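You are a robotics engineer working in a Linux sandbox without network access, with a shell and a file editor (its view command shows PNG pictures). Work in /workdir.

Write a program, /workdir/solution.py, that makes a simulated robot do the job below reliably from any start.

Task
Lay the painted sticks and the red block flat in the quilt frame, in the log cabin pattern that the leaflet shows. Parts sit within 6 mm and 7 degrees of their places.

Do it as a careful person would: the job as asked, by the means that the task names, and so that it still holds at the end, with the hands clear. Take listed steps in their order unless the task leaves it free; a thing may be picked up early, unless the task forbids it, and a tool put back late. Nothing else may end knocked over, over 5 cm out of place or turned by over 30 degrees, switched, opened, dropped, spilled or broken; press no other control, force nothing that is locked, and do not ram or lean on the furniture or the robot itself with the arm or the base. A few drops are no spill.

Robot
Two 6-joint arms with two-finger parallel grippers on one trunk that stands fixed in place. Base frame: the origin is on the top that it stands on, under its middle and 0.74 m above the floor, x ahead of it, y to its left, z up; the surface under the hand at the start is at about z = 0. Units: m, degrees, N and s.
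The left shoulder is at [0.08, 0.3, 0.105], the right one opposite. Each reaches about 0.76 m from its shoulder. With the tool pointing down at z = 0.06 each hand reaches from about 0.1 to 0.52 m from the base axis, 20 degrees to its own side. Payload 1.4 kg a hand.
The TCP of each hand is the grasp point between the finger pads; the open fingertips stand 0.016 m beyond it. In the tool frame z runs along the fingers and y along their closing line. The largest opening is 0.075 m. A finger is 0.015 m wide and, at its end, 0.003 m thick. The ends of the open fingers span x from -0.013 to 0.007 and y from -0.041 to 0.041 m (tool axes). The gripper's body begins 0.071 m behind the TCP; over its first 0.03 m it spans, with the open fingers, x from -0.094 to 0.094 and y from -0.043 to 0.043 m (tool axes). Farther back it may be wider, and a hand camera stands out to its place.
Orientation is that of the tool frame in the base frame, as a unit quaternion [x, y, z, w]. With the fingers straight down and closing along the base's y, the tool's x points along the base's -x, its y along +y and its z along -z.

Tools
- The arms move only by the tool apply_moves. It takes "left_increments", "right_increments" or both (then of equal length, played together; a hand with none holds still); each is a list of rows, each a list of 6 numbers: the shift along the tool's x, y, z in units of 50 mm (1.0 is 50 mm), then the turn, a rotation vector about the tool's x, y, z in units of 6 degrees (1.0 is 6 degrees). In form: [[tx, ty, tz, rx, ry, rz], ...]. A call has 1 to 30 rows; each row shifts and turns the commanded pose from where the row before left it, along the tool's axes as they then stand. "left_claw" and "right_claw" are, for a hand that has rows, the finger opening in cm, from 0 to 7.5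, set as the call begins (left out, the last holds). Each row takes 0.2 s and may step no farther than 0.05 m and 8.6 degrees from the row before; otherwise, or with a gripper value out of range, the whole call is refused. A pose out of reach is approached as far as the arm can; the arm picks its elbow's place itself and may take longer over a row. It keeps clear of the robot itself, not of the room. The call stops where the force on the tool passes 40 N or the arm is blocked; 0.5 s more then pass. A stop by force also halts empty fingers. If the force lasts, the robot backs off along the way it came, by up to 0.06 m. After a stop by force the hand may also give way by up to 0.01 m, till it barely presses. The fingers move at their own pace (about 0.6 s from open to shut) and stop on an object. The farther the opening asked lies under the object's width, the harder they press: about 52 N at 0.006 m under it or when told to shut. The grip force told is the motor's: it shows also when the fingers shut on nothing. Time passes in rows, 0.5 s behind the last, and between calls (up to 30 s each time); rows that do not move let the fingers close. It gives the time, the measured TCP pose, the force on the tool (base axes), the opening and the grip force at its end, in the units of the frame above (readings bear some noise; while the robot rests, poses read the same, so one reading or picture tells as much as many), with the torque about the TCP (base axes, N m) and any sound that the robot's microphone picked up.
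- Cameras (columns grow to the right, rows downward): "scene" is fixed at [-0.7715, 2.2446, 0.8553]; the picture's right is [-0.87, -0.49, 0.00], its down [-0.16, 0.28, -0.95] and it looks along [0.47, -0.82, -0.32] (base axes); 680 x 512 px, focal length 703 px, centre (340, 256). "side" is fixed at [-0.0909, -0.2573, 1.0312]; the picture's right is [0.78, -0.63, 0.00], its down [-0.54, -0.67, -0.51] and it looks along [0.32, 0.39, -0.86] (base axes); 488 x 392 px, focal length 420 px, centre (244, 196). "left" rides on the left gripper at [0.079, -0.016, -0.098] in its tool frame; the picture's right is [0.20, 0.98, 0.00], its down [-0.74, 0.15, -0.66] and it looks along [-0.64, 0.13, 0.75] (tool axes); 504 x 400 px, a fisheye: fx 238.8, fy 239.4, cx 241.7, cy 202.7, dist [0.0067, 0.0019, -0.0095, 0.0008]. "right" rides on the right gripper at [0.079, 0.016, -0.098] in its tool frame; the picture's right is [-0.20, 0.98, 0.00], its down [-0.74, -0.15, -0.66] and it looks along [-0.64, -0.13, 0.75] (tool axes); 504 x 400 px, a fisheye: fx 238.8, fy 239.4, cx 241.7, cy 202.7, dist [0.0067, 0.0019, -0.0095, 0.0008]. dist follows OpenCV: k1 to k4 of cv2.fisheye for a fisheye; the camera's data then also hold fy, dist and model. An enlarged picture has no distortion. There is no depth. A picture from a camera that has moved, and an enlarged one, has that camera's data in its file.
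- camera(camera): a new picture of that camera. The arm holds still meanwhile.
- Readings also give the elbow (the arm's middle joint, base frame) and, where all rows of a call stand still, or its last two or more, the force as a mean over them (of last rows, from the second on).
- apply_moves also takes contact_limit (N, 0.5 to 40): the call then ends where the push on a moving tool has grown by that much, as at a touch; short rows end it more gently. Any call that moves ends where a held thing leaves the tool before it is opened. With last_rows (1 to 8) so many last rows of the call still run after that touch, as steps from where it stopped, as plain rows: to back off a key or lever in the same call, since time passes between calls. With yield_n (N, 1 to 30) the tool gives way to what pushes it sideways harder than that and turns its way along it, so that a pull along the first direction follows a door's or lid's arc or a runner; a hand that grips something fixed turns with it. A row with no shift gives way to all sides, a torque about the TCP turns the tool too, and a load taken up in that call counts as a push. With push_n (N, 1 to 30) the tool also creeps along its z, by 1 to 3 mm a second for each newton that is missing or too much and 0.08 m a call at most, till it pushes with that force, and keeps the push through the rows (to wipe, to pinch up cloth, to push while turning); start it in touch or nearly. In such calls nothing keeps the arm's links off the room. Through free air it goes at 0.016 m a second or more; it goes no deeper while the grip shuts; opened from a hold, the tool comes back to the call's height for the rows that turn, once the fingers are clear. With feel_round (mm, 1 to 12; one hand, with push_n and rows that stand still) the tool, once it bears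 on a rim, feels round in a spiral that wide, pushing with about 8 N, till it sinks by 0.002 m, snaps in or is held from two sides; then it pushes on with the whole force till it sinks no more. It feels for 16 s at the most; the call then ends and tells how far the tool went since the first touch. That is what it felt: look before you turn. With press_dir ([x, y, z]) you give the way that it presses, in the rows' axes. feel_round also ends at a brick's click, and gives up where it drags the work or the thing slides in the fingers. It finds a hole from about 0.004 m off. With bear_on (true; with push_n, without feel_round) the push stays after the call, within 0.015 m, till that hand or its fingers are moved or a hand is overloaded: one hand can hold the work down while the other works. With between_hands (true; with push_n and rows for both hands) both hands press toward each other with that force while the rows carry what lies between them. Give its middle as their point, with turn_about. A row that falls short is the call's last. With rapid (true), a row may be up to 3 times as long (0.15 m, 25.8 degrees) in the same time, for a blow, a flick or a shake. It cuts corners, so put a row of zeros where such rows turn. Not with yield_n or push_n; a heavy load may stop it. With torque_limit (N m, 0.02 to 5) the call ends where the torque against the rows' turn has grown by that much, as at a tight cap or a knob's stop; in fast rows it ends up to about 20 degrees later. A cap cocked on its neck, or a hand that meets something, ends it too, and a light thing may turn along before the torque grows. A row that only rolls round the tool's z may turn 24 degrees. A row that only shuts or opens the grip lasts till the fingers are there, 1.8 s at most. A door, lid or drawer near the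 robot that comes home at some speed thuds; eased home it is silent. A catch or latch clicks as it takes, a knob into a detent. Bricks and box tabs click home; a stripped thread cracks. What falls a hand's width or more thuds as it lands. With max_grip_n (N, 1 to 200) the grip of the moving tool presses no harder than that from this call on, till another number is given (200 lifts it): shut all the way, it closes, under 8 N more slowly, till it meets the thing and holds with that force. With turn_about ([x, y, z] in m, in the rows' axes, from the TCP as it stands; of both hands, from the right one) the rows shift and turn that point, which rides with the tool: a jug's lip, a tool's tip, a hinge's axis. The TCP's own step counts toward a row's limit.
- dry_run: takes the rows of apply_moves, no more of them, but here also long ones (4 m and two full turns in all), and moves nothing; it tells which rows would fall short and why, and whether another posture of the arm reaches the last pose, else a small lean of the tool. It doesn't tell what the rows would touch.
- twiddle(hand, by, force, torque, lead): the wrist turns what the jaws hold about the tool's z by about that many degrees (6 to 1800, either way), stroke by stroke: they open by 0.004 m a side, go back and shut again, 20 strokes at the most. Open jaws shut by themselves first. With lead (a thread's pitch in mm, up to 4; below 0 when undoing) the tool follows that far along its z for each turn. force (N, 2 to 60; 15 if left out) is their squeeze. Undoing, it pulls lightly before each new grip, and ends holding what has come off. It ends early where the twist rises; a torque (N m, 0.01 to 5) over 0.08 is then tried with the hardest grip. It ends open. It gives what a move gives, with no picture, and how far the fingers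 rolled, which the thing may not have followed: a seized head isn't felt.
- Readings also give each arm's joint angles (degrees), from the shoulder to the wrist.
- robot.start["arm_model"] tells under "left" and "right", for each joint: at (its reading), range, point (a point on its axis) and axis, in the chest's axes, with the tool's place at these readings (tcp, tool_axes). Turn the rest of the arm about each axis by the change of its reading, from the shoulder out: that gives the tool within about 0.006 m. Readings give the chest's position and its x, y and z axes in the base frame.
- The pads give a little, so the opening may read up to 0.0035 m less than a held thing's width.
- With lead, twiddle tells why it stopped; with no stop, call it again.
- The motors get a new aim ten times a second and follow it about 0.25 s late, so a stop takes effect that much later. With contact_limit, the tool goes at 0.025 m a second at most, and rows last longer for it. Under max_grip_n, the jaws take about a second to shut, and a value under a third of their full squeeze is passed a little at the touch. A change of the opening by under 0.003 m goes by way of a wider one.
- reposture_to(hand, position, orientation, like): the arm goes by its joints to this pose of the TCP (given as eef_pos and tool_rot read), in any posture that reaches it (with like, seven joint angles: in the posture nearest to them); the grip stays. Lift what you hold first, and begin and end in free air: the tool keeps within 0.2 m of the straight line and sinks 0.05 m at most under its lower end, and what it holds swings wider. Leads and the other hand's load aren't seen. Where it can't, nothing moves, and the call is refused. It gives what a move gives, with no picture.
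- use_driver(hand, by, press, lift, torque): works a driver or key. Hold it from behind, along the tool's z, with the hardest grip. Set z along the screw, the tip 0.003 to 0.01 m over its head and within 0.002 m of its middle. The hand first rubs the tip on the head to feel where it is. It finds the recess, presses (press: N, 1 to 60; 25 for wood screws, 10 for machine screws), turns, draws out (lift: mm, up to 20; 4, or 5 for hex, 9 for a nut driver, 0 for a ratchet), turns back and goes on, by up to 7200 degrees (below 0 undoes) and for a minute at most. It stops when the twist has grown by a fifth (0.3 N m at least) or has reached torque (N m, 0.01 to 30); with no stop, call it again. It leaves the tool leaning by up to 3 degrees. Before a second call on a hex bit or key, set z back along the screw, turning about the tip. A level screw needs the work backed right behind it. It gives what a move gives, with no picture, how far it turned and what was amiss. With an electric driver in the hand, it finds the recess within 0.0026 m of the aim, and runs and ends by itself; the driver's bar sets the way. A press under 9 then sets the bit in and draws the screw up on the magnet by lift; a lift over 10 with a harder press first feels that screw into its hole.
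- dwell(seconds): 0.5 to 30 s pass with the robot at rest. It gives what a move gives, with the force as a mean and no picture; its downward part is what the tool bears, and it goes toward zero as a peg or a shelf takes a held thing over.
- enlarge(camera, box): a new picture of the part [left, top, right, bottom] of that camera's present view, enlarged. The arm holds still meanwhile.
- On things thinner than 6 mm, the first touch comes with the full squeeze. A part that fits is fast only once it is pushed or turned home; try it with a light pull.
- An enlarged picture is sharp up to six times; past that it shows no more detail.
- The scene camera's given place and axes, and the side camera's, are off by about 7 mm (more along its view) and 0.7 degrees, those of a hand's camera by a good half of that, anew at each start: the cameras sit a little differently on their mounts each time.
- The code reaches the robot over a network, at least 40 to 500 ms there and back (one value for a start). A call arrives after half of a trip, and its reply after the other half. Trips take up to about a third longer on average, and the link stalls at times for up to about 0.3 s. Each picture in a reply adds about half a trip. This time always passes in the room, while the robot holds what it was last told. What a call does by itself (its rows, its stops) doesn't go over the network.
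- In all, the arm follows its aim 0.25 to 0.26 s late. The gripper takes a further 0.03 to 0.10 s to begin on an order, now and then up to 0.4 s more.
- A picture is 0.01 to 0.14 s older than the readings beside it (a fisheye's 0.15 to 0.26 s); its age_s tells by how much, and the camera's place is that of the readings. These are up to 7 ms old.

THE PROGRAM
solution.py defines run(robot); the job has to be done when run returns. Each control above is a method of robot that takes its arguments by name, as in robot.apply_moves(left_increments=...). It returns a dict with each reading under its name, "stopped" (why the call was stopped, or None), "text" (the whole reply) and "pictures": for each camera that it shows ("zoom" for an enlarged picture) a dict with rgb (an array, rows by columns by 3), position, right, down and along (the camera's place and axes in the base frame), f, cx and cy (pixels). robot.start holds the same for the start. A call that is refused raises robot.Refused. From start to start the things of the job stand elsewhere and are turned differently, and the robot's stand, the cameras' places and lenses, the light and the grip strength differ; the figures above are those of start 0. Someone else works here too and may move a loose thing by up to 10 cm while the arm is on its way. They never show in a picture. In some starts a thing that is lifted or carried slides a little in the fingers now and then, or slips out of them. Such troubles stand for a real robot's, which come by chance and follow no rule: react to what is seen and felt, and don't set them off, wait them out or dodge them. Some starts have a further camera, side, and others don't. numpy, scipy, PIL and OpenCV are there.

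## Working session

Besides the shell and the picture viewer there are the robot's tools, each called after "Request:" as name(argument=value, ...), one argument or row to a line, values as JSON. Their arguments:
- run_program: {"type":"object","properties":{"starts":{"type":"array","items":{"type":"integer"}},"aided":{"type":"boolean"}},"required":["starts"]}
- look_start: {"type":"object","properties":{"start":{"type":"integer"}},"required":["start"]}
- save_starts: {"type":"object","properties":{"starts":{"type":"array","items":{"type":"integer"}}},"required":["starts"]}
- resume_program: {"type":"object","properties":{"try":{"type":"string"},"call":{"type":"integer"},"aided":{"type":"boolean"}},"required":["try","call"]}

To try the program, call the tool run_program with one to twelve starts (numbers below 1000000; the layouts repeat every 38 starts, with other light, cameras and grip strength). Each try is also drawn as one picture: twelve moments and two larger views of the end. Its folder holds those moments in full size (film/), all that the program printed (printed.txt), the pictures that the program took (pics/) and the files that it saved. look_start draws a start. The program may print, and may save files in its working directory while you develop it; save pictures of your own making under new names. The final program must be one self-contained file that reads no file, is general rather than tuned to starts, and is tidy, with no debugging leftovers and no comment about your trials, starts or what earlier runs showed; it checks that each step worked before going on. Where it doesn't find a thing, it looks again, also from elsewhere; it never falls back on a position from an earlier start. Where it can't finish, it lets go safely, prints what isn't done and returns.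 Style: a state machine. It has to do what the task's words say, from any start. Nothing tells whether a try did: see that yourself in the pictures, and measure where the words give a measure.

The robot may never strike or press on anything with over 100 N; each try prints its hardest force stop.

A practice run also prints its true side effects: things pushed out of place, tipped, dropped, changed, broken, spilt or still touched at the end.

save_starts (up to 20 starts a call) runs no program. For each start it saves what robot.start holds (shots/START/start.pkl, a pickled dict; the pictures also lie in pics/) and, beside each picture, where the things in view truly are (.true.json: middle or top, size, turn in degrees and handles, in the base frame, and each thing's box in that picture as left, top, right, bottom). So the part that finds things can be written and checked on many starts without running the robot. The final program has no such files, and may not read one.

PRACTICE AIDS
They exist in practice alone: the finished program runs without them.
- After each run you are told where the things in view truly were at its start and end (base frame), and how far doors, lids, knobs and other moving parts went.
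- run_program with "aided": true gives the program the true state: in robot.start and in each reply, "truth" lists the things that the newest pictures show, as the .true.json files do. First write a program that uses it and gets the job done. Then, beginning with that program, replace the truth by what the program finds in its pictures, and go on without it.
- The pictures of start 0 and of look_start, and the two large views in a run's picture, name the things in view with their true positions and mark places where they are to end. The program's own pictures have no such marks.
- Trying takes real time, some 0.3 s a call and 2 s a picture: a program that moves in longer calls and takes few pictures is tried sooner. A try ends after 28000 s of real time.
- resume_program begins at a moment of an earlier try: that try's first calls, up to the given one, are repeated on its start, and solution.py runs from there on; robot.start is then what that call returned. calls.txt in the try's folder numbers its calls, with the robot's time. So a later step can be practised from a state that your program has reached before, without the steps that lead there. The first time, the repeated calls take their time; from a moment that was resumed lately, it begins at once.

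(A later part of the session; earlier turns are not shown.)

```bash
cd /workdir; ls; ls src dev; cat dev/build.sh; cat src/p00_head.py src/p10_geometry.py src/p20_kinematics.py src/p30_things.py
```

```text
dev
pics
runs
shots
solution.py
src
start0
v
dev:
__pycache__
build.sh
cal.pkl
cal_true.pkl
cal_true2.pkl
cam.py
cams.pkl
dist.py
fit0.py
kin.py
lay.pkl
lib.py
mont.py
obs.pkl
quilt.py
summ.py
t1.py
t10.py
t11.py
t12.py
t13.py
t14.py
t15.py
t16.py
t17.py
t18.py
t19.py
t2.py
t20.py
t21.py
t3.py
t4.py
t5.py
t6.py
t7.py
t8.py
t9.py

src:
p00_head.py
p10_geometry.py
p20_kinematics.py
p30_things.py
p40_vision.py
p50_calibration.py
#!/bin/bash
cat /workdir/src/p*.py > /workdir/dev/quilt.py
"""Lay the painted sticks and the red block in the quilt frame, in the log cabin pattern."""

import itertools
from dataclasses import dataclass, field

import cv2
import numpy as np
from scipy.spatial.transform import Rotation

# --------------------------------------------------------------------------- geometry

MM = 1e-3
DEG = np.pi / 180


def turn(axis, angle):
    """Rotation(s) about a coordinate axis as 4 x 4 poses."""
    angle = np.asarray(angle, float)
    out = np.tile(np.eye(4), angle.shape + (1, 1))
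    i, j = (axis + 1) % 3, (axis + 2) % 3
    out[..., i, i] = out[..., j, j] = np.cos(angle)
    out[..., j, i] = np.sin(angle)
    out[..., i, j] = -np.sin(angle)
    return out


def shift(x=0.0, y=0.0, z=0.0):
    """Translation(s) as 4 x 4 poses."""
    offset = np.stack(np.broadcast_arrays(x, y, z), -1)
    out = np.tile(np.eye(4), offset.shape[:-1] + (1, 1))
    out[..., :3, 3] = offset
    return out


def make_pose(position, rotation):
    u, _, vt = np.linalg.svd(rotation)
    out = shift(*position)
    out[:3, :3] = u @ vt
    return out


def flat_pose(x, y, yaw, z=0.0):
    return shift(x, y, z) @ turn(2, yaw)


def yaw_of(pose):
    return np.arctan2(pose[..., 1, 0], pose[..., 0, 0])


def wrap(angle, period=2 * np.pi):
    return (angle + period / 2) % period - period / 2


def inv(pose):
    out = np.zeros_like(pose)
    out[..., :3, :3] = np.swapaxes(pose[..., :3, :3], -1, -2)
    out[..., :3, 3:] = -out[..., :3, :3] @ pose[..., :3, 3:]
    out[..., 3, 3] = 1.0
    return out


def from_vector(vector):
    """Pose(s) of a shift and a rotation vector."""
    vector = np.array(vector, float)
    out = shift(*np.moveaxis(vector[..., :3], -1, 0))
    rotation = Rotation.from_rotvec(vector[..., 3:].reshape(-1, 3)).as_matrix()
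    out[..., :3, :3] = rotation.reshape(out[..., :3, :3].shape)
    return out


def to_vector(pose):
    """Shift and rotation vector of a pose or of a stack of poses."""
    rotation = Rotation.from_matrix(pose[..., :3, :3].reshape(-1, 3, 3)).as_rotvec()
    return np.concatenate([pose[..., :3, 3], rotation.reshape(pose.shape[:-2] + (3,))], -1)


def carry(pose, points):
    """Points (n x 3) under a pose or a stack of poses."""
    return np.asarray(points) @ np.swapaxes(pose[..., :3, :3], -1, -2) + pose[..., None, :3, 3]


def between(start, end, share):
    """The pose that lies a share of the straight way from start to end."""
    return start @ from_vector(share * to_vector(inv(start) @ end))


def grid(*axes):
    """All combinations of the values, one array for each axis."""
    return [values.ravel() for values in np.meshgrid(*axes, indexing="ij")]


def box_corners(half):
    return np.stack(grid(*[(-1, 1)] * 3), -1) * half


DOWN = turn(1, np.pi)


# --------------------------------------------------------------------------- arm model

class Kinematics:
    """Closed-form model of one arm: azimuth, three pitch joints, sideways tilt and roll."""

    JOINTS = [0, 1, 3, 4, 5, 6]

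    def __init__(self, start, hand):
        model = start["arm_model"][hand]
        chest = np.array(start["chest position"])
        points = np.array(model["point"])[self.JOINTS] + chest
        axes = np.array(model["axis"])[self.JOINTS]
        tool = make_pose(model["tcp"] + chest, np.array(model["tool_axes"]).T)
        wrist = points[4] + axes[4] * (axes[4] @ (points[5] - points[4]))
        self.base = points[0, :2]
        self.shoulder = np.linalg.norm(points[1, :2] - self.base), points[1, 2]
        self.links = np.linalg.norm(np.diff([*points[1:4], wrist], axis=0), axis=1)
        self.tcp = tool[:3, :3].T @ (tool[:3, 3] - wrist)
        q = self.inverse(tool)
        self.sign = np.sign((self.axes(q) * axes).sum(1))
        self.zero = q - self.sign * np.array(model["at"])[self.JOINTS] * DEG
        ranges = np.array(model["range"])[self.JOINTS] * DEG
        self.low, self.high = np.sort(self.zero[:, None] + self.sign[:, None] * ranges).T

    def frames(self, q):
        """Poses at the shoulder, the elbow, the forearm's end, the wrist and the TCP."""
        q = np.moveaxis(q, -1, 0)
        shoulder = (shift(*self.base) @ turn(2, q[0])
                    @ shift(self.shoulder[0], 0, self.shoulder[1]) @ turn(1, q[1]))
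        elbow = shoulder @ shift(z=self.links[0]) @ turn(1, q[2])
        forearm = elbow @ shift(z=self.links[1]) @ turn(1, q[3])
        wrist = forearm @ shift(z=self.links[2]) @ turn(0, q[4])
        return shoulder, elbow, forearm, wrist, wrist @ turn(2, q[5]) @ shift(*self.tcp)

    def forward(self, q):
        return self.frames(q)[-1]

    def axes(self, q):
        shoulder, _, _, wrist, _ = self.frames(q)
        return np.array([(0, 0, 1)] + [shoulder[:3, 1]] * 3 + [wrist[:3, 0], wrist[:3, 2]])

    def inverse(self, pose):
        """Joint angles with the elbow up; NaN where the pose is out of reach."""
        wrist = pose[..., :3, 3] - pose[..., :3, :3] @ self.tcp
        x, y = wrist[..., 0] - self.base[0], wrist[..., 1] - self.base[1]
        azimuth = np.arctan2(y, x)
        local = turn(2, -azimuth) @ pose
        pitch = np.arctan2(local[..., 0, 2], local[..., 2, 2]) % (2 * np.pi)
        tilt = np.arcsin(np.clip(-local[..., 1, 2], -1, 1))
        roll = np.arctan2(local[..., 1, 0], local[..., 1, 1])
        upper, lower, last = self.links
        out = np.hypot(x, y) - self.shoulder[0] - last * np.sin(pitch)
        up = wrist[..., 2] - self.shoulder[1] - last * np.cos(pitch)
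        cosine = (out ** 2 + up ** 2 - upper ** 2 - lower ** 2) / (2 * upper * lower)
        elbow = np.arccos(np.where(np.abs(cosine) <= 1, cosine, np.nan))
        lift = np.arctan2(out, up) - np.arctan2(lower * np.sin(elbow), upper + lower * cosine)
        return np.stack([azimuth, lift, elbow, pitch - lift - elbow, tilt, roll], -1)

    def room(self, q):
        """The least angle left before a joint's end; negative where there is no solution."""
        return np.nan_to_num(np.minimum(q - self.low, self.high - q).min(-1), nan=-1.0)

    def load(self, q):
        """Rough torque of the arm's own weight about each joint."""
        shoulder, elbow, forearm, wrist, tool = (f[..., :3, :] for f in self.frames(q))
        hand = tool[..., 3] - 0.11 * tool[..., 2] - 0.04 * tool[..., 0]
        masses = [(1.4, (shoulder[..., 3] + elbow[..., 3]) / 2),
                  (1.2, (elbow[..., 3] + forearm[..., 3]) / 2), (0.45, wrist[..., 3]), (1.0, hand)]
        torques = np.zeros(q.shape)
        for k, (frame, axis) in enumerate([(shoulder, 1), (elbow, 1), (forearm, 1), (wrist, 0)]):
            lever = sum(mass * (centre - frame[..., 3]) for mass, centre in masses[k:])
            torques[..., k + 1] = 9.81 * (lever[..., 0] * frame[..., 1, axis]
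                                          - lever[..., 1] * frame[..., 0, axis])
        return torques

    def read(self, reply, hand):
        """Joint angles of a reply, sharpened with its finer TCP position."""
        q = self.zero + self.sign * np.array(reply[f"{hand}_joint angles"])[self.JOINTS] * DEG
        places = self.forward(q + np.vstack([np.zeros(6), 1e-5 * np.eye(6)]))[:, :3, 3]
        slope = (places[1:] - places[0]).T / 1e-5
        miss = np.array(reply[f"{hand}_eef_pos"]) - places[0]
        return q + slope.T @ np.linalg.solve(slope @ slope.T + 0.02 * np.eye(3), miss)


# --------------------------------------------------------------------------- things

# Colours of upward faces, as multiples of the table's grey.
PAINTS = {
    "red": (1.07, 0.23, 0.30), "yellow": (1.42, 1.23, 0.55), "teal": (0.30, 0.95, 1.06),
    "pink": (1.45, 1.06, 1.14), "purple": (0.56, 0.43, 0.75), "beige": (1.25, 1.08, 0.84),
    "blue": (0.58, 0.72, 1.01), "white": (1.40, 1.41, 1.49), "black": (0.25, 0.25, 0.26),
    "brown": (0.86, 0.65, 0.50), "green": (0.84, 0.95, 0.84), "grey": (0.92, 0.92, 0.92),
}
SECTION = 18 * MM
BEVEL = MM * np.array([0.75, 0.65, 0.6])
FRAME_OUTER, FRAME_INNER = 106.5 * MM, 90.45 * MM
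FRAME_FLOOR, FRAME_TOP = 11.1 * MM, 20 * MM
TRAY_FLOOR = 5 * MM


class Outline:
    """The edge of a painted rectangle that faces up, as points with outward normals."""

    def __init__(self, half_x, half_y, z, paint):
        self.half, self.z, self.paint = np.array([half_x, half_y]), z, paint
        points, normals, sides = [], [], []
        for side, (out, along) in enumerate([(half_x, half_y), (half_y, half_x)] * 2):
            steps = np.linspace(-1, 1, int(np.clip(along / (2 * MM), 6, 36))) * (along - 2.5 * MM)
            facing = turn(2, side * np.pi / 2)
            points.append(carry(facing, np.stack(np.broadcast_arrays(out, steps, z), -1)))
            normals += [facing[:3, 0]] * len(steps)
            sides += [side] * len(steps)
        self.points, self.normals, self.sides = np.vstack(points), np.array(normals), np.array(sides)


@dataclass(eq=False)
class Thing:
    """Something on the table: its outlines, its solid boxes (pose, half sizes) and its pose."""

    name: str
    outlines: list
    boxes: list
    period: float = np.pi
    rest: float = 0.0
    pose: np.ndarray = None

    def solids(self, pose=None):
        pose = self.pose if pose is None else pose
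        return [] if pose is None else [(pose @ place, half) for place, half in self.boxes]


def rim_boxes(half_x, half_y, width, height):
    return [(turn(2, side * np.pi / 2) @ shift(out - width / 2, 0, height / 2),
             np.array([width / 2, along, height / 2]))
            for side, (out, along) in enumerate([(half_x, half_y), (half_y, half_x)] * 2)]


def make_frame():
    outlines = [Outline(FRAME_OUTER, FRAME_OUTER, FRAME_TOP, "brown"),
                Outline(*[FRAME_INNER - 0.3 * MM] * 2, FRAME_FLOOR + 1 * MM, "beige")]
    boxes = rim_boxes(FRAME_OUTER, FRAME_OUTER, FRAME_OUTER - FRAME_INNER, FRAME_TOP)
    return Thing("quilt frame", outlines, boxes, period=np.pi / 2)


class Part(Thing):
    """A stick or the block. Its slot is its pose in the frame, with y towards the middle."""

    def __init__(self, name, paint, length, width, slot):
        self.paint, self.slot = paint, slot
        self.half = np.array([length, width, SECTION]) / 2
        super().__init__(name, [Outline(*(self.half - BEVEL), paint)], [(np.eye(4), self.half)],
                         period=np.pi / 2 if length == width else np.pi, rest=SECTION / 2)


def make_parts():
    """The leaflet's parts in its order: ring by ring from the outside, the block last."""
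    parts, level = [], FRAME_FLOOR + SECTION / 2
    rings = [("black", "white"), ("blue", "beige"), ("purple", "pink"), ("teal", "yellow")]
    for ring, (dark, light) in enumerate(rings):
        span = (10 - 2 * ring) * SECTION
        wall = FRAME_INNER - ring * SECTION
        sides = [("long", dark, 0, 0.0), ("short", dark, 1, -0.5),
                 ("long", light, 1, -0.5), ("short", light, 2, 0.0)]
        for side, (size, paint, shorter, along) in enumerate(sides):
            slot = turn(2, -(side + 1) * np.pi / 2) @ shift(along * SECTION, SECTION / 2 - wall, level)
            parts.append(Part(f"{size} {paint} stick", paint, span - shorter * SECTION, SECTION, slot))
    return parts + [Part("red block", "red", 2 * SECTION, 2 * SECTION, shift(z=level))]
```

```bash
cd /workdir; cat src/p40_vision.py src/p50_calibration.py
```

```text
# --------------------------------------------------------------------------- vision

def tone(colours):
    """Hue and brightness in a space where paints lie about one unit of noise wide."""
    lifted = np.asarray(colours, np.float32) + 0.06
    total = lifted.sum(-1)
    return np.stack([20 * (lifted[..., 0] - lifted[..., 2]) / total,
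                     50 * lifted[..., 1] / total, 3.2 * np.log(total)], -1)


TONES = {paint: tone(colour) for paint, colour in PAINTS.items()}


def likeness(tones, paint):
    return np.exp(-0.5 * ((tones - TONES[paint]) ** 2).sum(-1))


def sample(image, pixels):
    """Values between the pixels; NaN outside the picture."""
    return cv2.remap(image, pixels.astype(np.float32), None, cv2.INTER_LINEAR,
                     borderMode=cv2.BORDER_CONSTANT, borderValue=(np.nan,) * 4)


def blocked(points, eye, solids):
    """Which points one of the boxes hides from the eye."""
    hidden = np.zeros(points.shape[:-1], bool)
    for pose, half in solids:
        start = (points - pose[:3, 3]) @ pose[:3, :3]
        way = (eye - points) @ pose[:3, :3] + 1e-9
        near, far = (-half - start) / way, (half - start) / way
        enter, leave = np.minimum(near, far).max(-1), np.maximum(near, far).min(-1)
        hidden |= (np.maximum(enter, 0) < leave) & (enter < 1)
    return hidden


class Lens:
    """A hand camera's fisheye."""

    def __init__(self, data):
        self.focal = np.array([data["f"], data.get("fy", data["f"])])
        self.centre = np.array([data["cx"], data["cy"]]) - 0.5
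        self.bend = np.r_[np.array(data["dist"])[::-1], 1.0]
        rows, columns = data["rgb"].shape[:2]
        self.all_rays = self.rays(np.stack(np.meshgrid(np.arange(columns), np.arange(rows)), -1))

    def project(self, points):
        radius = np.hypot(points[..., 0], points[..., 1]) + 1e-12
        angle = np.minimum(np.arctan2(radius, points[..., 2]), 1.5)
        scale = angle * np.polyval(self.bend, angle ** 2) / radius
        return points[..., :2] * scale[..., None] * self.focal + self.centre

    def rays(self, pixels):
        flat = (pixels - self.centre) / self.focal
        angle = radius = np.linalg.norm(flat, axis=-1, keepdims=True) + 1e-12
        for _ in range(4):
            angle = radius / np.polyval(self.bend, angle ** 2)
        return np.concatenate([flat * np.sin(angle) / radius, np.cos(angle)], -1)


@dataclass
class Fit:
    """Where a thing appears to be, and how well the picture bears that out."""

    pose: np.ndarray
    weight: np.ndarray
    pull: np.ndarray
    visible: np.ndarray
    support: np.ndarray
    strain: float

    def good(self, sides=3, share=0.7):
        found = (self.visible > 0.25) & (self.support > 0.5 * self.visible)
        return (np.any(found.reshape(-1, 4).sum(1) >= sides) and self.strain < 5
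                and self.support.sum() >= share * self.visible.sum())


class Picture:
    """A hand camera's picture in the table's light, with the gripper blanked out."""

    def __init__(self, rgb, lens, camera, hidden):
        self.lens, self.camera = lens, camera
        colours = cv2.GaussianBlur(rgb.astype(np.float32), (0, 0), 0.5)
        colours[hidden] = np.nan
        self.colours = colours / self.table_grey(colours)
        self.tones = tone(self.colours)
        self.labels = None

    def table_grey(self, colours):
        spots = colours[::5, ::5].reshape(-1, 3)
        rays = self.lens.all_rays[::5, ::5].reshape(-1, 3) @ self.camera[:3, :3].T
        level = spots.mean(1)
        grey = (rays[:, 2] < -0.25) & (level > 60) & (np.ptp(spots, axis=1) < 0.16 * level)
        grey &= 2 * spots[:, 1] < 1.045 * (spots[:, 0] + spots[:, 2])
        return np.median(spots[grey], 0) if grey.sum() > 40 else np.full(3, 140, np.float32)

    def project(self, points):
        return self.lens.project((points - self.camera[:3, 3]) @ self.camera[:3, :3])

    def blobs(self, paint, height):
        """Borders of the patches of one paint, laid on the level plane at this height."""
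        if self.labels is None:
            gaps = [((self.tones - known) ** 2).sum(-1) for known in TONES.values()]
            self.labels = np.where(np.min(gaps, 0) < 6, np.argmin(gaps, 0), -1)
        mask = (self.labels == list(TONES).index(paint)).astype(np.uint8)
        mask = cv2.morphologyEx(mask, cv2.MORPH_OPEN, np.ones((3, 3)))
        for contour in cv2.findContours(mask, cv2.RETR_EXTERNAL, cv2.CHAIN_APPROX_NONE)[0]:
            rays = self.lens.all_rays[contour[:, 0, 1], contour[:, 0, 0]] @ self.camera[:3, :3].T
            rays = rays[rays[:, 2] < -0.2]
            if len(rays) >= 20:
                yield self.camera[:2, 3] + rays[:, :2] * (height - self.camera[2, 3]) / rays[:, 2:]

    def agreement(self, thing, poses, margin):
        """For each pose, how well the paints lie just inside the outlines and not outside."""
        total = 0.0
        for outline in thing.outlines:
            inside, outside = (
                likeness(sample(self.tones, self.project(carry(poses, points[::2]))), outline.paint)
                for points in (outline.points - margin * outline.normals,
                               outline.points + margin * outline.normals))
            total = total + np.nan_to_num(inside - outside - 0.1).mean(-1)
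        return total / len(thing.outlines)

    def guesses(self, thing, margin):
        """Poses that set one of the thing's outlines into a corner of a patch of its paint."""
        yaws = np.arange(0, thing.period - 1e-6, 4 * DEG)
        turns = turn(2, yaws)
        for outline in thing.outlines:
            for blob in self.blobs(outline.paint, thing.rest + outline.z):
                local = blob @ turns[:, :2, :2]
                low, high = local.min(1) + outline.half, local.max(1) - outline.half
                if 0.5 < np.ptp(local, axis=1).max() / (2 * outline.half.max()) < 4:
                    xs, ys = np.stack([low, (low + high) / 2, high]).transpose(2, 0, 1)
                    poses = (turns @ shift(xs[:, None], ys[None], thing.rest)).reshape(-1, 4, 4)
                    scores = self.agreement(thing, poses, margin)
                    yield scores.max(), poses[scores.argmax()]

    def edges(self, outline, pose, radius):
        """Offsets in pixels from the outline's points to the edges found, with their slopes."""
        points = carry(pose, outline.points)
        pixels = self.project(points)
        slopes = np.stack([self.project(points + 1e-5 * axis) - pixels for axis in pose[:3, :3].T], -1) / 1e-5
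        along = np.einsum("nij,nj->ni", slopes, np.cross(outline.normals, (0, 0, 1)))
        across = along[:, ::-1] * (1, -1) / (np.linalg.norm(along, axis=1, keepdims=True) + 1e-9)
        slopes = np.einsum("ni,nij->nj", across, slopes)
        outward = np.sign((slopes * outline.normals).sum(1))[:, None]
        step = 1.0 if radius > 3 else 0.5
        steps = np.arange(-radius - 4 * step, radius + 4.5 * step, step)
        line = pixels[:, None] + steps[:, None] * (across * outward)[:, None]
        like = likeness(sample(self.tones, line), outline.paint)
        inside, outside = (like[:, :-8] + like[:, 1:-7]) / 2, (like[:, 8:] + like[:, 7:-1]) / 2
        if radius > 3:
            score = (like[:, 2:-6] + inside - like[:, 6:-2] - outside) / 2
            least = 0.12
        else:
            colours = sample(self.colours, line)
            score = np.linalg.norm(colours[:, 5:-3] - colours[:, 3:-5], axis=-1) * (inside > 0.03)
            least = 0.05
        steps, rows = steps[4:-4], np.arange(len(points))
        visible = np.isfinite(inside + outside)[:, len(steps) // 2]
        best = np.nan_to_num(score * (1 - 0.3 * (steps / radius) ** 2)).argmax(1).clip(1, len(steps) - 2)
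        before, peak, after = (score[rows, best + k] for k in (-1, 0, 1))
        part = 0.5 * (before - after) / np.minimum(before - 2 * peak + after, -1e-6)
        offsets = np.where((peak > least) & (np.abs(part) < 1), steps[best] + step * part, np.nan)
        slopes = slopes * outward
        return offsets, np.hstack([slopes, np.cross(outline.points, slopes)]), visible

    def fit(self, thing, guess, spread, reach, solids=()):
        """Draw the outlines onto the picture's edges, from a guess with this spread (6 values)."""
        prior = np.diag(1 / np.asarray(spread, float) ** 2)
        sides = np.concatenate([line.sides + 4 * k for k, line in enumerate(thing.outlines)])
        points = np.vstack([line.points + 1.5 * MM * line.normals for line in thing.outlines])
        inner = np.vstack([line.points - 1.5 * MM * line.normals for line in thing.outlines])
        radii = [round(reach * 0.65 ** k) for k in (0, 0, 1, 2, 3, 4, 5) if reach * 0.65 ** k > 3.5]
        pose = guess
        for radius in radii + [3, 2, 2]:
            found = [self.edges(outline, pose, radius) for outline in thing.outlines]
            offsets, slopes, visible = (np.concatenate(column) for column in zip(*found))
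            raised = pose @ shift(z=1 * MM)
            visible &= ~blocked(carry(raised, inner), self.camera[:3, 3], [*solids, *thing.solids(pose)])
            visible &= ~blocked(carry(raised, points), self.camera[:3, 3], solids)
            used = visible & np.isfinite(offsets)
            offsets, slopes, drift = offsets[used], slopes[used], to_vector(inv(guess) @ pose)
            scale = radius / 4 if radius > 2 else 0.35
            noise = scale ** 2 * (1 + 0.1 * np.bincount(sides[used])[sides[used]])
            change = np.zeros(6)
            for wide in (3, 2, 1.5, 1, 1):
                trust = 1 / (1 + ((offsets - slopes @ change) / (wide * scale)) ** 2) / noise
                weight = slopes.T @ (slopes * trust[:, None])
                change = np.linalg.solve(weight + prior, slopes.T @ (trust * offsets) - prior @ drift)
            pose = pose @ from_vector(change)
        misses = offsets - slopes @ change
        count = np.bincount(sides)
        return Fit(pose, weight, slopes.T @ (trust * misses), np.bincount(sides, visible) / count,
                   np.bincount(sides[used], np.abs(misses) < 1, len(count)) / count,
                   np.abs((drift + change) / spread)[2:5].max())


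# --------------------------------------------------------------------------- calibration

# One finger in tool axes, from its inner face outward, and the housing behind both.
FINGER = MM * np.array([(7, 0, 16), (-5, 0, 16), (7, 3, 16), (-5, 3, 16), (10, 7, -13), (-30, 7, -13),
                        (14, 22, -52), (-30, 22, -52), (14, 0, -66), (-30, 0, -66), (14, 22, -66)])
HOUSING = MM * np.stack(grid((-20, 24), (-52, 0, 52), (-60, -150)), -1)
FINGER_APEX = MM * np.array([5.3, 1.7, 13.2])


def both_fingers(points, opening):
    return (points + (0, opening / 2, 0)) * np.array([[(1, -1, 1)], [(1, 1, 1)]])


@dataclass
class Shot:
    """A picture with the arm's state: readings, each joint's last direction, finger opening."""

    model: "ArmModel"
    rgb: np.ndarray
    readings: np.ndarray
    trend: np.ndarray
    opening: float

    def picture(self):
        model = self.model
        camera = model.tool(self.readings, self.trend) @ model.mount()
        return Picture(self.rgb, model.lens, camera, model.blind_spot(self.opening))


class ArmModel:
    """Where an arm's tool and camera truly are, given its motors' readings."""

    ZEROS, MOUNT, SAG, PLAY, STAND = np.split(np.arange(29), [6, 12, 18, 24])
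    USUAL = np.r_[np.zeros(12), DEG * np.array([0, 0.04, 0.04, 0.3, 0.45, 0]),
                  DEG * np.array([0.14, 0.04, 0.03, 0.03, 0.06, 0.14]), 0, 0, -3.5 * MM, 0, -0.85 * DEG]
    SPREAD = np.r_[DEG * np.array([0.7, 0.6, 1.2, 2.2, 2.2, 2.4]), [2.5 * MM] * 3, [0.3 * DEG] * 3,
                   DEG * np.array([0.01, 0.05, 0.2, 0.2, 0.3, 0.01]), [0.07 * DEG] * 6,
                   MM * np.array([7, 3, 2.5]), [0.25 * DEG] * 2]

    def __init__(self, start, hand):
        data = start["pictures"][hand]
        self.kinematics, self.lens = Kinematics(start, hand), Lens(data)
        camera = make_pose(data["position"], np.c_[data["right"], data["down"], data["along"]])
        self.given_mount = inv(self.kinematics.forward(self.kinematics.read(start, hand))) @ camera
        self.errors = self.USUAL.copy()
        self.fingertips = None
        rows, columns = data["rgb"].shape[:2]
        self.size = rows, columns
        self.border = self.lens.all_rays[..., 2] < np.cos(61 * DEG)

    def stand(self, errors):
        ahead, left, lift, roll, pitch = np.moveaxis(errors[..., self.STAND], -1, 0)
        x, y = self.kinematics.base
        return shift(x + ahead, y + left, lift) @ turn(0, roll) @ turn(1, pitch) @ shift(-x, -y)

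    def slack(self, joints, trend, errors):
        return (errors[..., self.ZEROS] + errors[..., self.SAG] * self.kinematics.load(joints)
                - errors[..., self.PLAY] * trend)

    def tool(self, readings, trend=0.0, errors=None):
        errors = self.errors if errors is None else errors
        return self.stand(errors) @ self.kinematics.forward(readings + self.slack(readings, trend, errors))

    def mount(self, errors=None):
        return self.given_mount @ from_vector((self.errors if errors is None else errors)[..., self.MOUNT])

    def readings_for(self, pose):
        """The readings at which the tool truly has this pose."""
        joints = self.kinematics.inverse(inv(self.stand(self.errors)) @ pose)
        return joints - self.slack(joints - self.errors[self.ZEROS], 0.0, self.errors)

    def blind_spot(self, opening):
        """The pixels that the gripper may cover, and those outside the lens's circle."""
        mask = np.zeros(self.size, np.uint8)
        for points in (*both_fingers(FINGER, opening), HOUSING):
            pixels = self.lens.project(carry(inv(self.mount()), points))
            cv2.fillConvexPoly(mask, cv2.convexHull(np.round(pixels).astype(np.int32)), 1)
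        margin = 7 if self.fingertips else 21
        return (cv2.dilate(mask, np.ones((margin, margin))) > 0) | self.border

    def tip_pixels(self, opening, errors):
        return self.lens.project(carry(inv(self.mount(errors)), both_fingers(FINGER_APEX, opening)[:, 0]))

    def find_fingertips(self, shots):
        """The open fingers are what stays dark in all pictures; note where their tips show."""
        grey = np.percentile([shot.rgb.mean(2) / np.median(shot.rgb) for shot in shots], 70, axis=0)
        offsets = np.stack(np.meshgrid(*[np.arange(-26, 26, 0.25)] * 2), -1)
        opening, tips = shots[-1].opening, []
        for expected in self.tip_pixels(opening, self.errors):
            patch = sample(grey.astype(np.float32), expected + offsets)
            dark = patch < (patch.min() + np.median(patch[:40])) / 2
            _, labels, stats, _ = cv2.connectedComponentsWithStats(dark.astype(np.uint8))
            finger = offsets[labels == 1 + stats[1:, cv2.CC_STAT_AREA].argmax()]
            tips.append(expected + finger[finger[:, 1] < finger[:, 1].min() + 1].mean(0))
        self.fingertips = opening, np.array(tips)


class Sighting:
    """A flat-lying thing as one shot shows it, with the weight that each direction deserves."""

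    NOISE = np.diag(np.r_[[0.3 * MM] * 3, [0.07 * DEG] * 3] ** 2)
    VAGUE = np.diag(np.r_[[30 * MM] * 3, [15 * DEG] * 3] ** -2.0)

    def __init__(self, thing, shot, picture, fit):
        self.thing, self.shot = thing, shot
        self.seen = inv(picture.camera) @ fit.pose
        covariance = np.linalg.inv(fit.weight + self.VAGUE)
        self.bias = covariance @ fit.pull
        lever = np.eye(6)
        lever[:3, 3:] = np.cross(np.eye(3), inv(self.seen)[:3, 3])
        self.root = np.linalg.cholesky(np.linalg.inv(covariance + lever @ self.NOISE @ lever.T)).T


def calibrate(models, sightings):
    """Solve the arms' errors: things lie flat, and mostly stay put from one sighting to the next."""
    size, count = len(ArmModel.USUAL), len(sightings)
    first = size * len(models)
    heights = np.array([each.thing.rest for each in sightings])
    seen, bias, root = (np.array([getattr(each, key) for each in sightings]) for key in ("seen", "bias", "root"))
    poses = np.array([each.shot.model.tool(each.shot.readings, each.shot.trend) @ each.shot.model.mount()
                      for each in sightings]) @ seen
    places = np.c_[poses[:, :2, 3], yaw_of(poses)]
    links, last = [], {}
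    for index, each in enumerate(sightings):
        if each.thing in last:
            links.append((last[each.thing], index))
        last[each.thing] = index
    nudges = 1e-5 * np.eye(size + 4, size + 3, -1)[:, None]
    for tolerance in (300, 100, 30, 15, 8, 5, 4, 4):
        normal, gradient = np.zeros((first + 3 * count,) * 2), np.zeros(first + 3 * count)

        def add(columns, slope, miss, limit=np.inf):
            trust = 1 / (1 + miss @ miss / limit ** 2) ** 2
            normal[np.ix_(columns, columns)] += trust * slope.T @ slope + 1e-3 * np.eye(len(columns))
            gradient[columns] += trust * slope.T @ miss

        for number, model in enumerate(models):
            own = number * size + np.arange(size)
            errors = model.errors + nudges[..., :size]
            add(own, np.diag(1 / model.SPREAD), (model.errors - model.USUAL) / model.SPREAD)
            if model.fingertips:
                opening, tips = model.fingertips
                misses = (model.tip_pixels(opening, errors[:size + 1, 0]) - tips).reshape(-1, 4) / 0.5
                add(own, (misses[1:] - misses[0]).T / 1e-5, misses[0])
            mine = [index for index, each in enumerate(sightings) if each.shot.model is model]
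            if not mine:
                continue
            readings, trends = (np.array([getattr(sightings[index].shot, key) for index in mine])
                                for key in ("readings", "trend"))
            cameras = model.tool(readings, trends, errors) @ model.mount(errors)
            flat = flat_pose(*np.moveaxis(places[mine] + nudges[..., size:], -1, 0), heights[mine])
            misses = np.einsum("nij,pnj->npi", root[mine], to_vector(inv(cameras @ seen[mine]) @ flat) - bias[mine])
            for index, miss in zip(mine, misses):
                add(np.r_[own, first + 3 * index + np.arange(3)], (miss[1:] - miss[0]).T / 1e-5, miss[0], 2 * tolerance)
        for before, after in links:
            scale = 1 / np.array([0.3 * MM, 0.3 * MM, 0.2 * DEG])
            moved = places[after] - places[before]
            moved[2] = wrap(moved[2], sightings[after].thing.period)
            add(first + np.add.outer([3 * before, 3 * after], np.arange(3)).ravel(),
                np.hstack([np.diag(-scale), np.diag(scale)]), moved * scale, tolerance)
        change = -np.linalg.solve(normal, gradient)
        for model, errors in zip(models, change[:first].reshape(-1, size)):
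            model.errors = model.errors + errors
        places += change[first:].reshape(-1, 3)
    return places
```

```bash
cd /workdir; cat dev/lib.py; cat solution.py
```

```text
import pickle,time,sys,json,glob
from quilt import *
np.set_printoptions(precision=2,suppress=True,linewidth=180)
U=np.r_[[1e3]*3,[1/DEG]*3]
def ld(s): return pickle.load(open(f'/workdir/runs/008_start{s}/log.pkl','rb'))
def shots_of(D,hands=('left','right')):
    M={h:ArmModel(D['start'],h) for h in hands};S=[]
    for l in D['log']:
        if 'pic' in l and l['h'] in hands:
            m=M[l['h']];s=Shot(m,l['pic']['rgb'],m.kinematics.read(l['r'],l['h']),np.sign(l['qs'][-1]-l['qs'][-2]),l['r'][l['h']+'_finger_gap']);s.l=l;S.append(s)
    return M,S
def errs(m):
    e=m.errors;return ' '.join(str(x) for x in (e[:6]/DEG,e[6:12]*U,e[13:17]/DEG,e[18:24]/DEG,e[24:]*[1e3,1e3,1e3,1/DEG,1/DEG]))
def draw(I,pic,thing,pose,col=(255,0,0),k=1):
    for o in thing.outlines:
        for u in pic.project(carry(pose,o.points)): 
            if np.isfinite(u).all(): cv2.circle(I,tuple(int(round(x)) for x in ((u+.5)*k-.5)*16),8,col,-1,cv2.LINE_AA,4)
def save(ims,cols,f='/workdir/v/a.png',scale=1):
    ims=list(ims)
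    while len(ims)%cols: ims.append(np.zeros_like(ims[0]))
    M=np.vstack([np.hstack(ims[i:i+cols]) for i in range(0,len(ims),cols)])
    if scale!=1: M=cv2.resize(M,None,fx=scale,fy=scale,interpolation=cv2.INTER_AREA)
    cv2.imwrite(f,M[...,::-1])
import sys,os,time,pickle
sys.path.insert(0,'/workdir/dev')
from quilt import *
def run(robot):
    log=[];num=int(os.getcwd().split('start')[-1]);rng=np.random.default_rng(num);h='left';k=Kinematics(robot.start,h)
    aim=k.read(robot.start,h);C=k.forward(aim)
    robot.reposture_to(hand=h,position=C[:3,3].tolist(),orientation=Rotation.from_matrix(C[:3,:3]).as_quat().tolist())
    def send(path):
        nonlocal aim
        T=k.forward(np.vstack([aim,path]));v=to_vector(inv(T[:-1])@T[1:])/([.05]*3+[6*DEG]*3);aim=path[-1]
        r=robot.apply_moves(left_increments=v.tolist());return k.read(r,h),r
    LAG=np.array([.27,.6,.6,.4,.45,.47])*DEG
    for base in range(3):
        P=shift(*k.base)@turn(2,rng.uniform(.2,.6))@shift([.2,.3,.4][base],0,.09)@DOWN@turn(2,rng.uniform(-1.5,1.5))
        q=k.inverse(P);m,r=send(aim+(q-aim)*np.linspace(0,1,30)[1:,None])
        for i in range(40):
            size=rng.choice([.0015,.005,.02]);n=rng.choice([1,2,4,8]);now=k.forward(m)
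            tgt=between(now,P,size/.04)@from_vector(np.r_[rng.normal(0,size/1.7,3),rng.normal(0,size*3,3)]);qt=k.inverse(tgt)
            if not np.isfinite(qt).all() or n==1 and size>.01: continue
            t=np.linspace(0,1,n+1)[1:,None];s=1-(1-t)**2;d=qt-m;a0=aim
            m2,r=send(m+d*s+LAG*np.clip(d/(.05*DEG),-1,1));e=dict(base=base,size=size,n=n,m0=m,qt=qt,a0=a0,aim=aim,m=m2,force=r['left_wrist_force'],clock=r['clock'])
            if i%8==0: e['later']=k.read(robot.dwell(seconds=1),h)
            log.append(e);m=m2
    pickle.dump(dict(start=robot.start,log=log),open('log.pkl','wb'))
```

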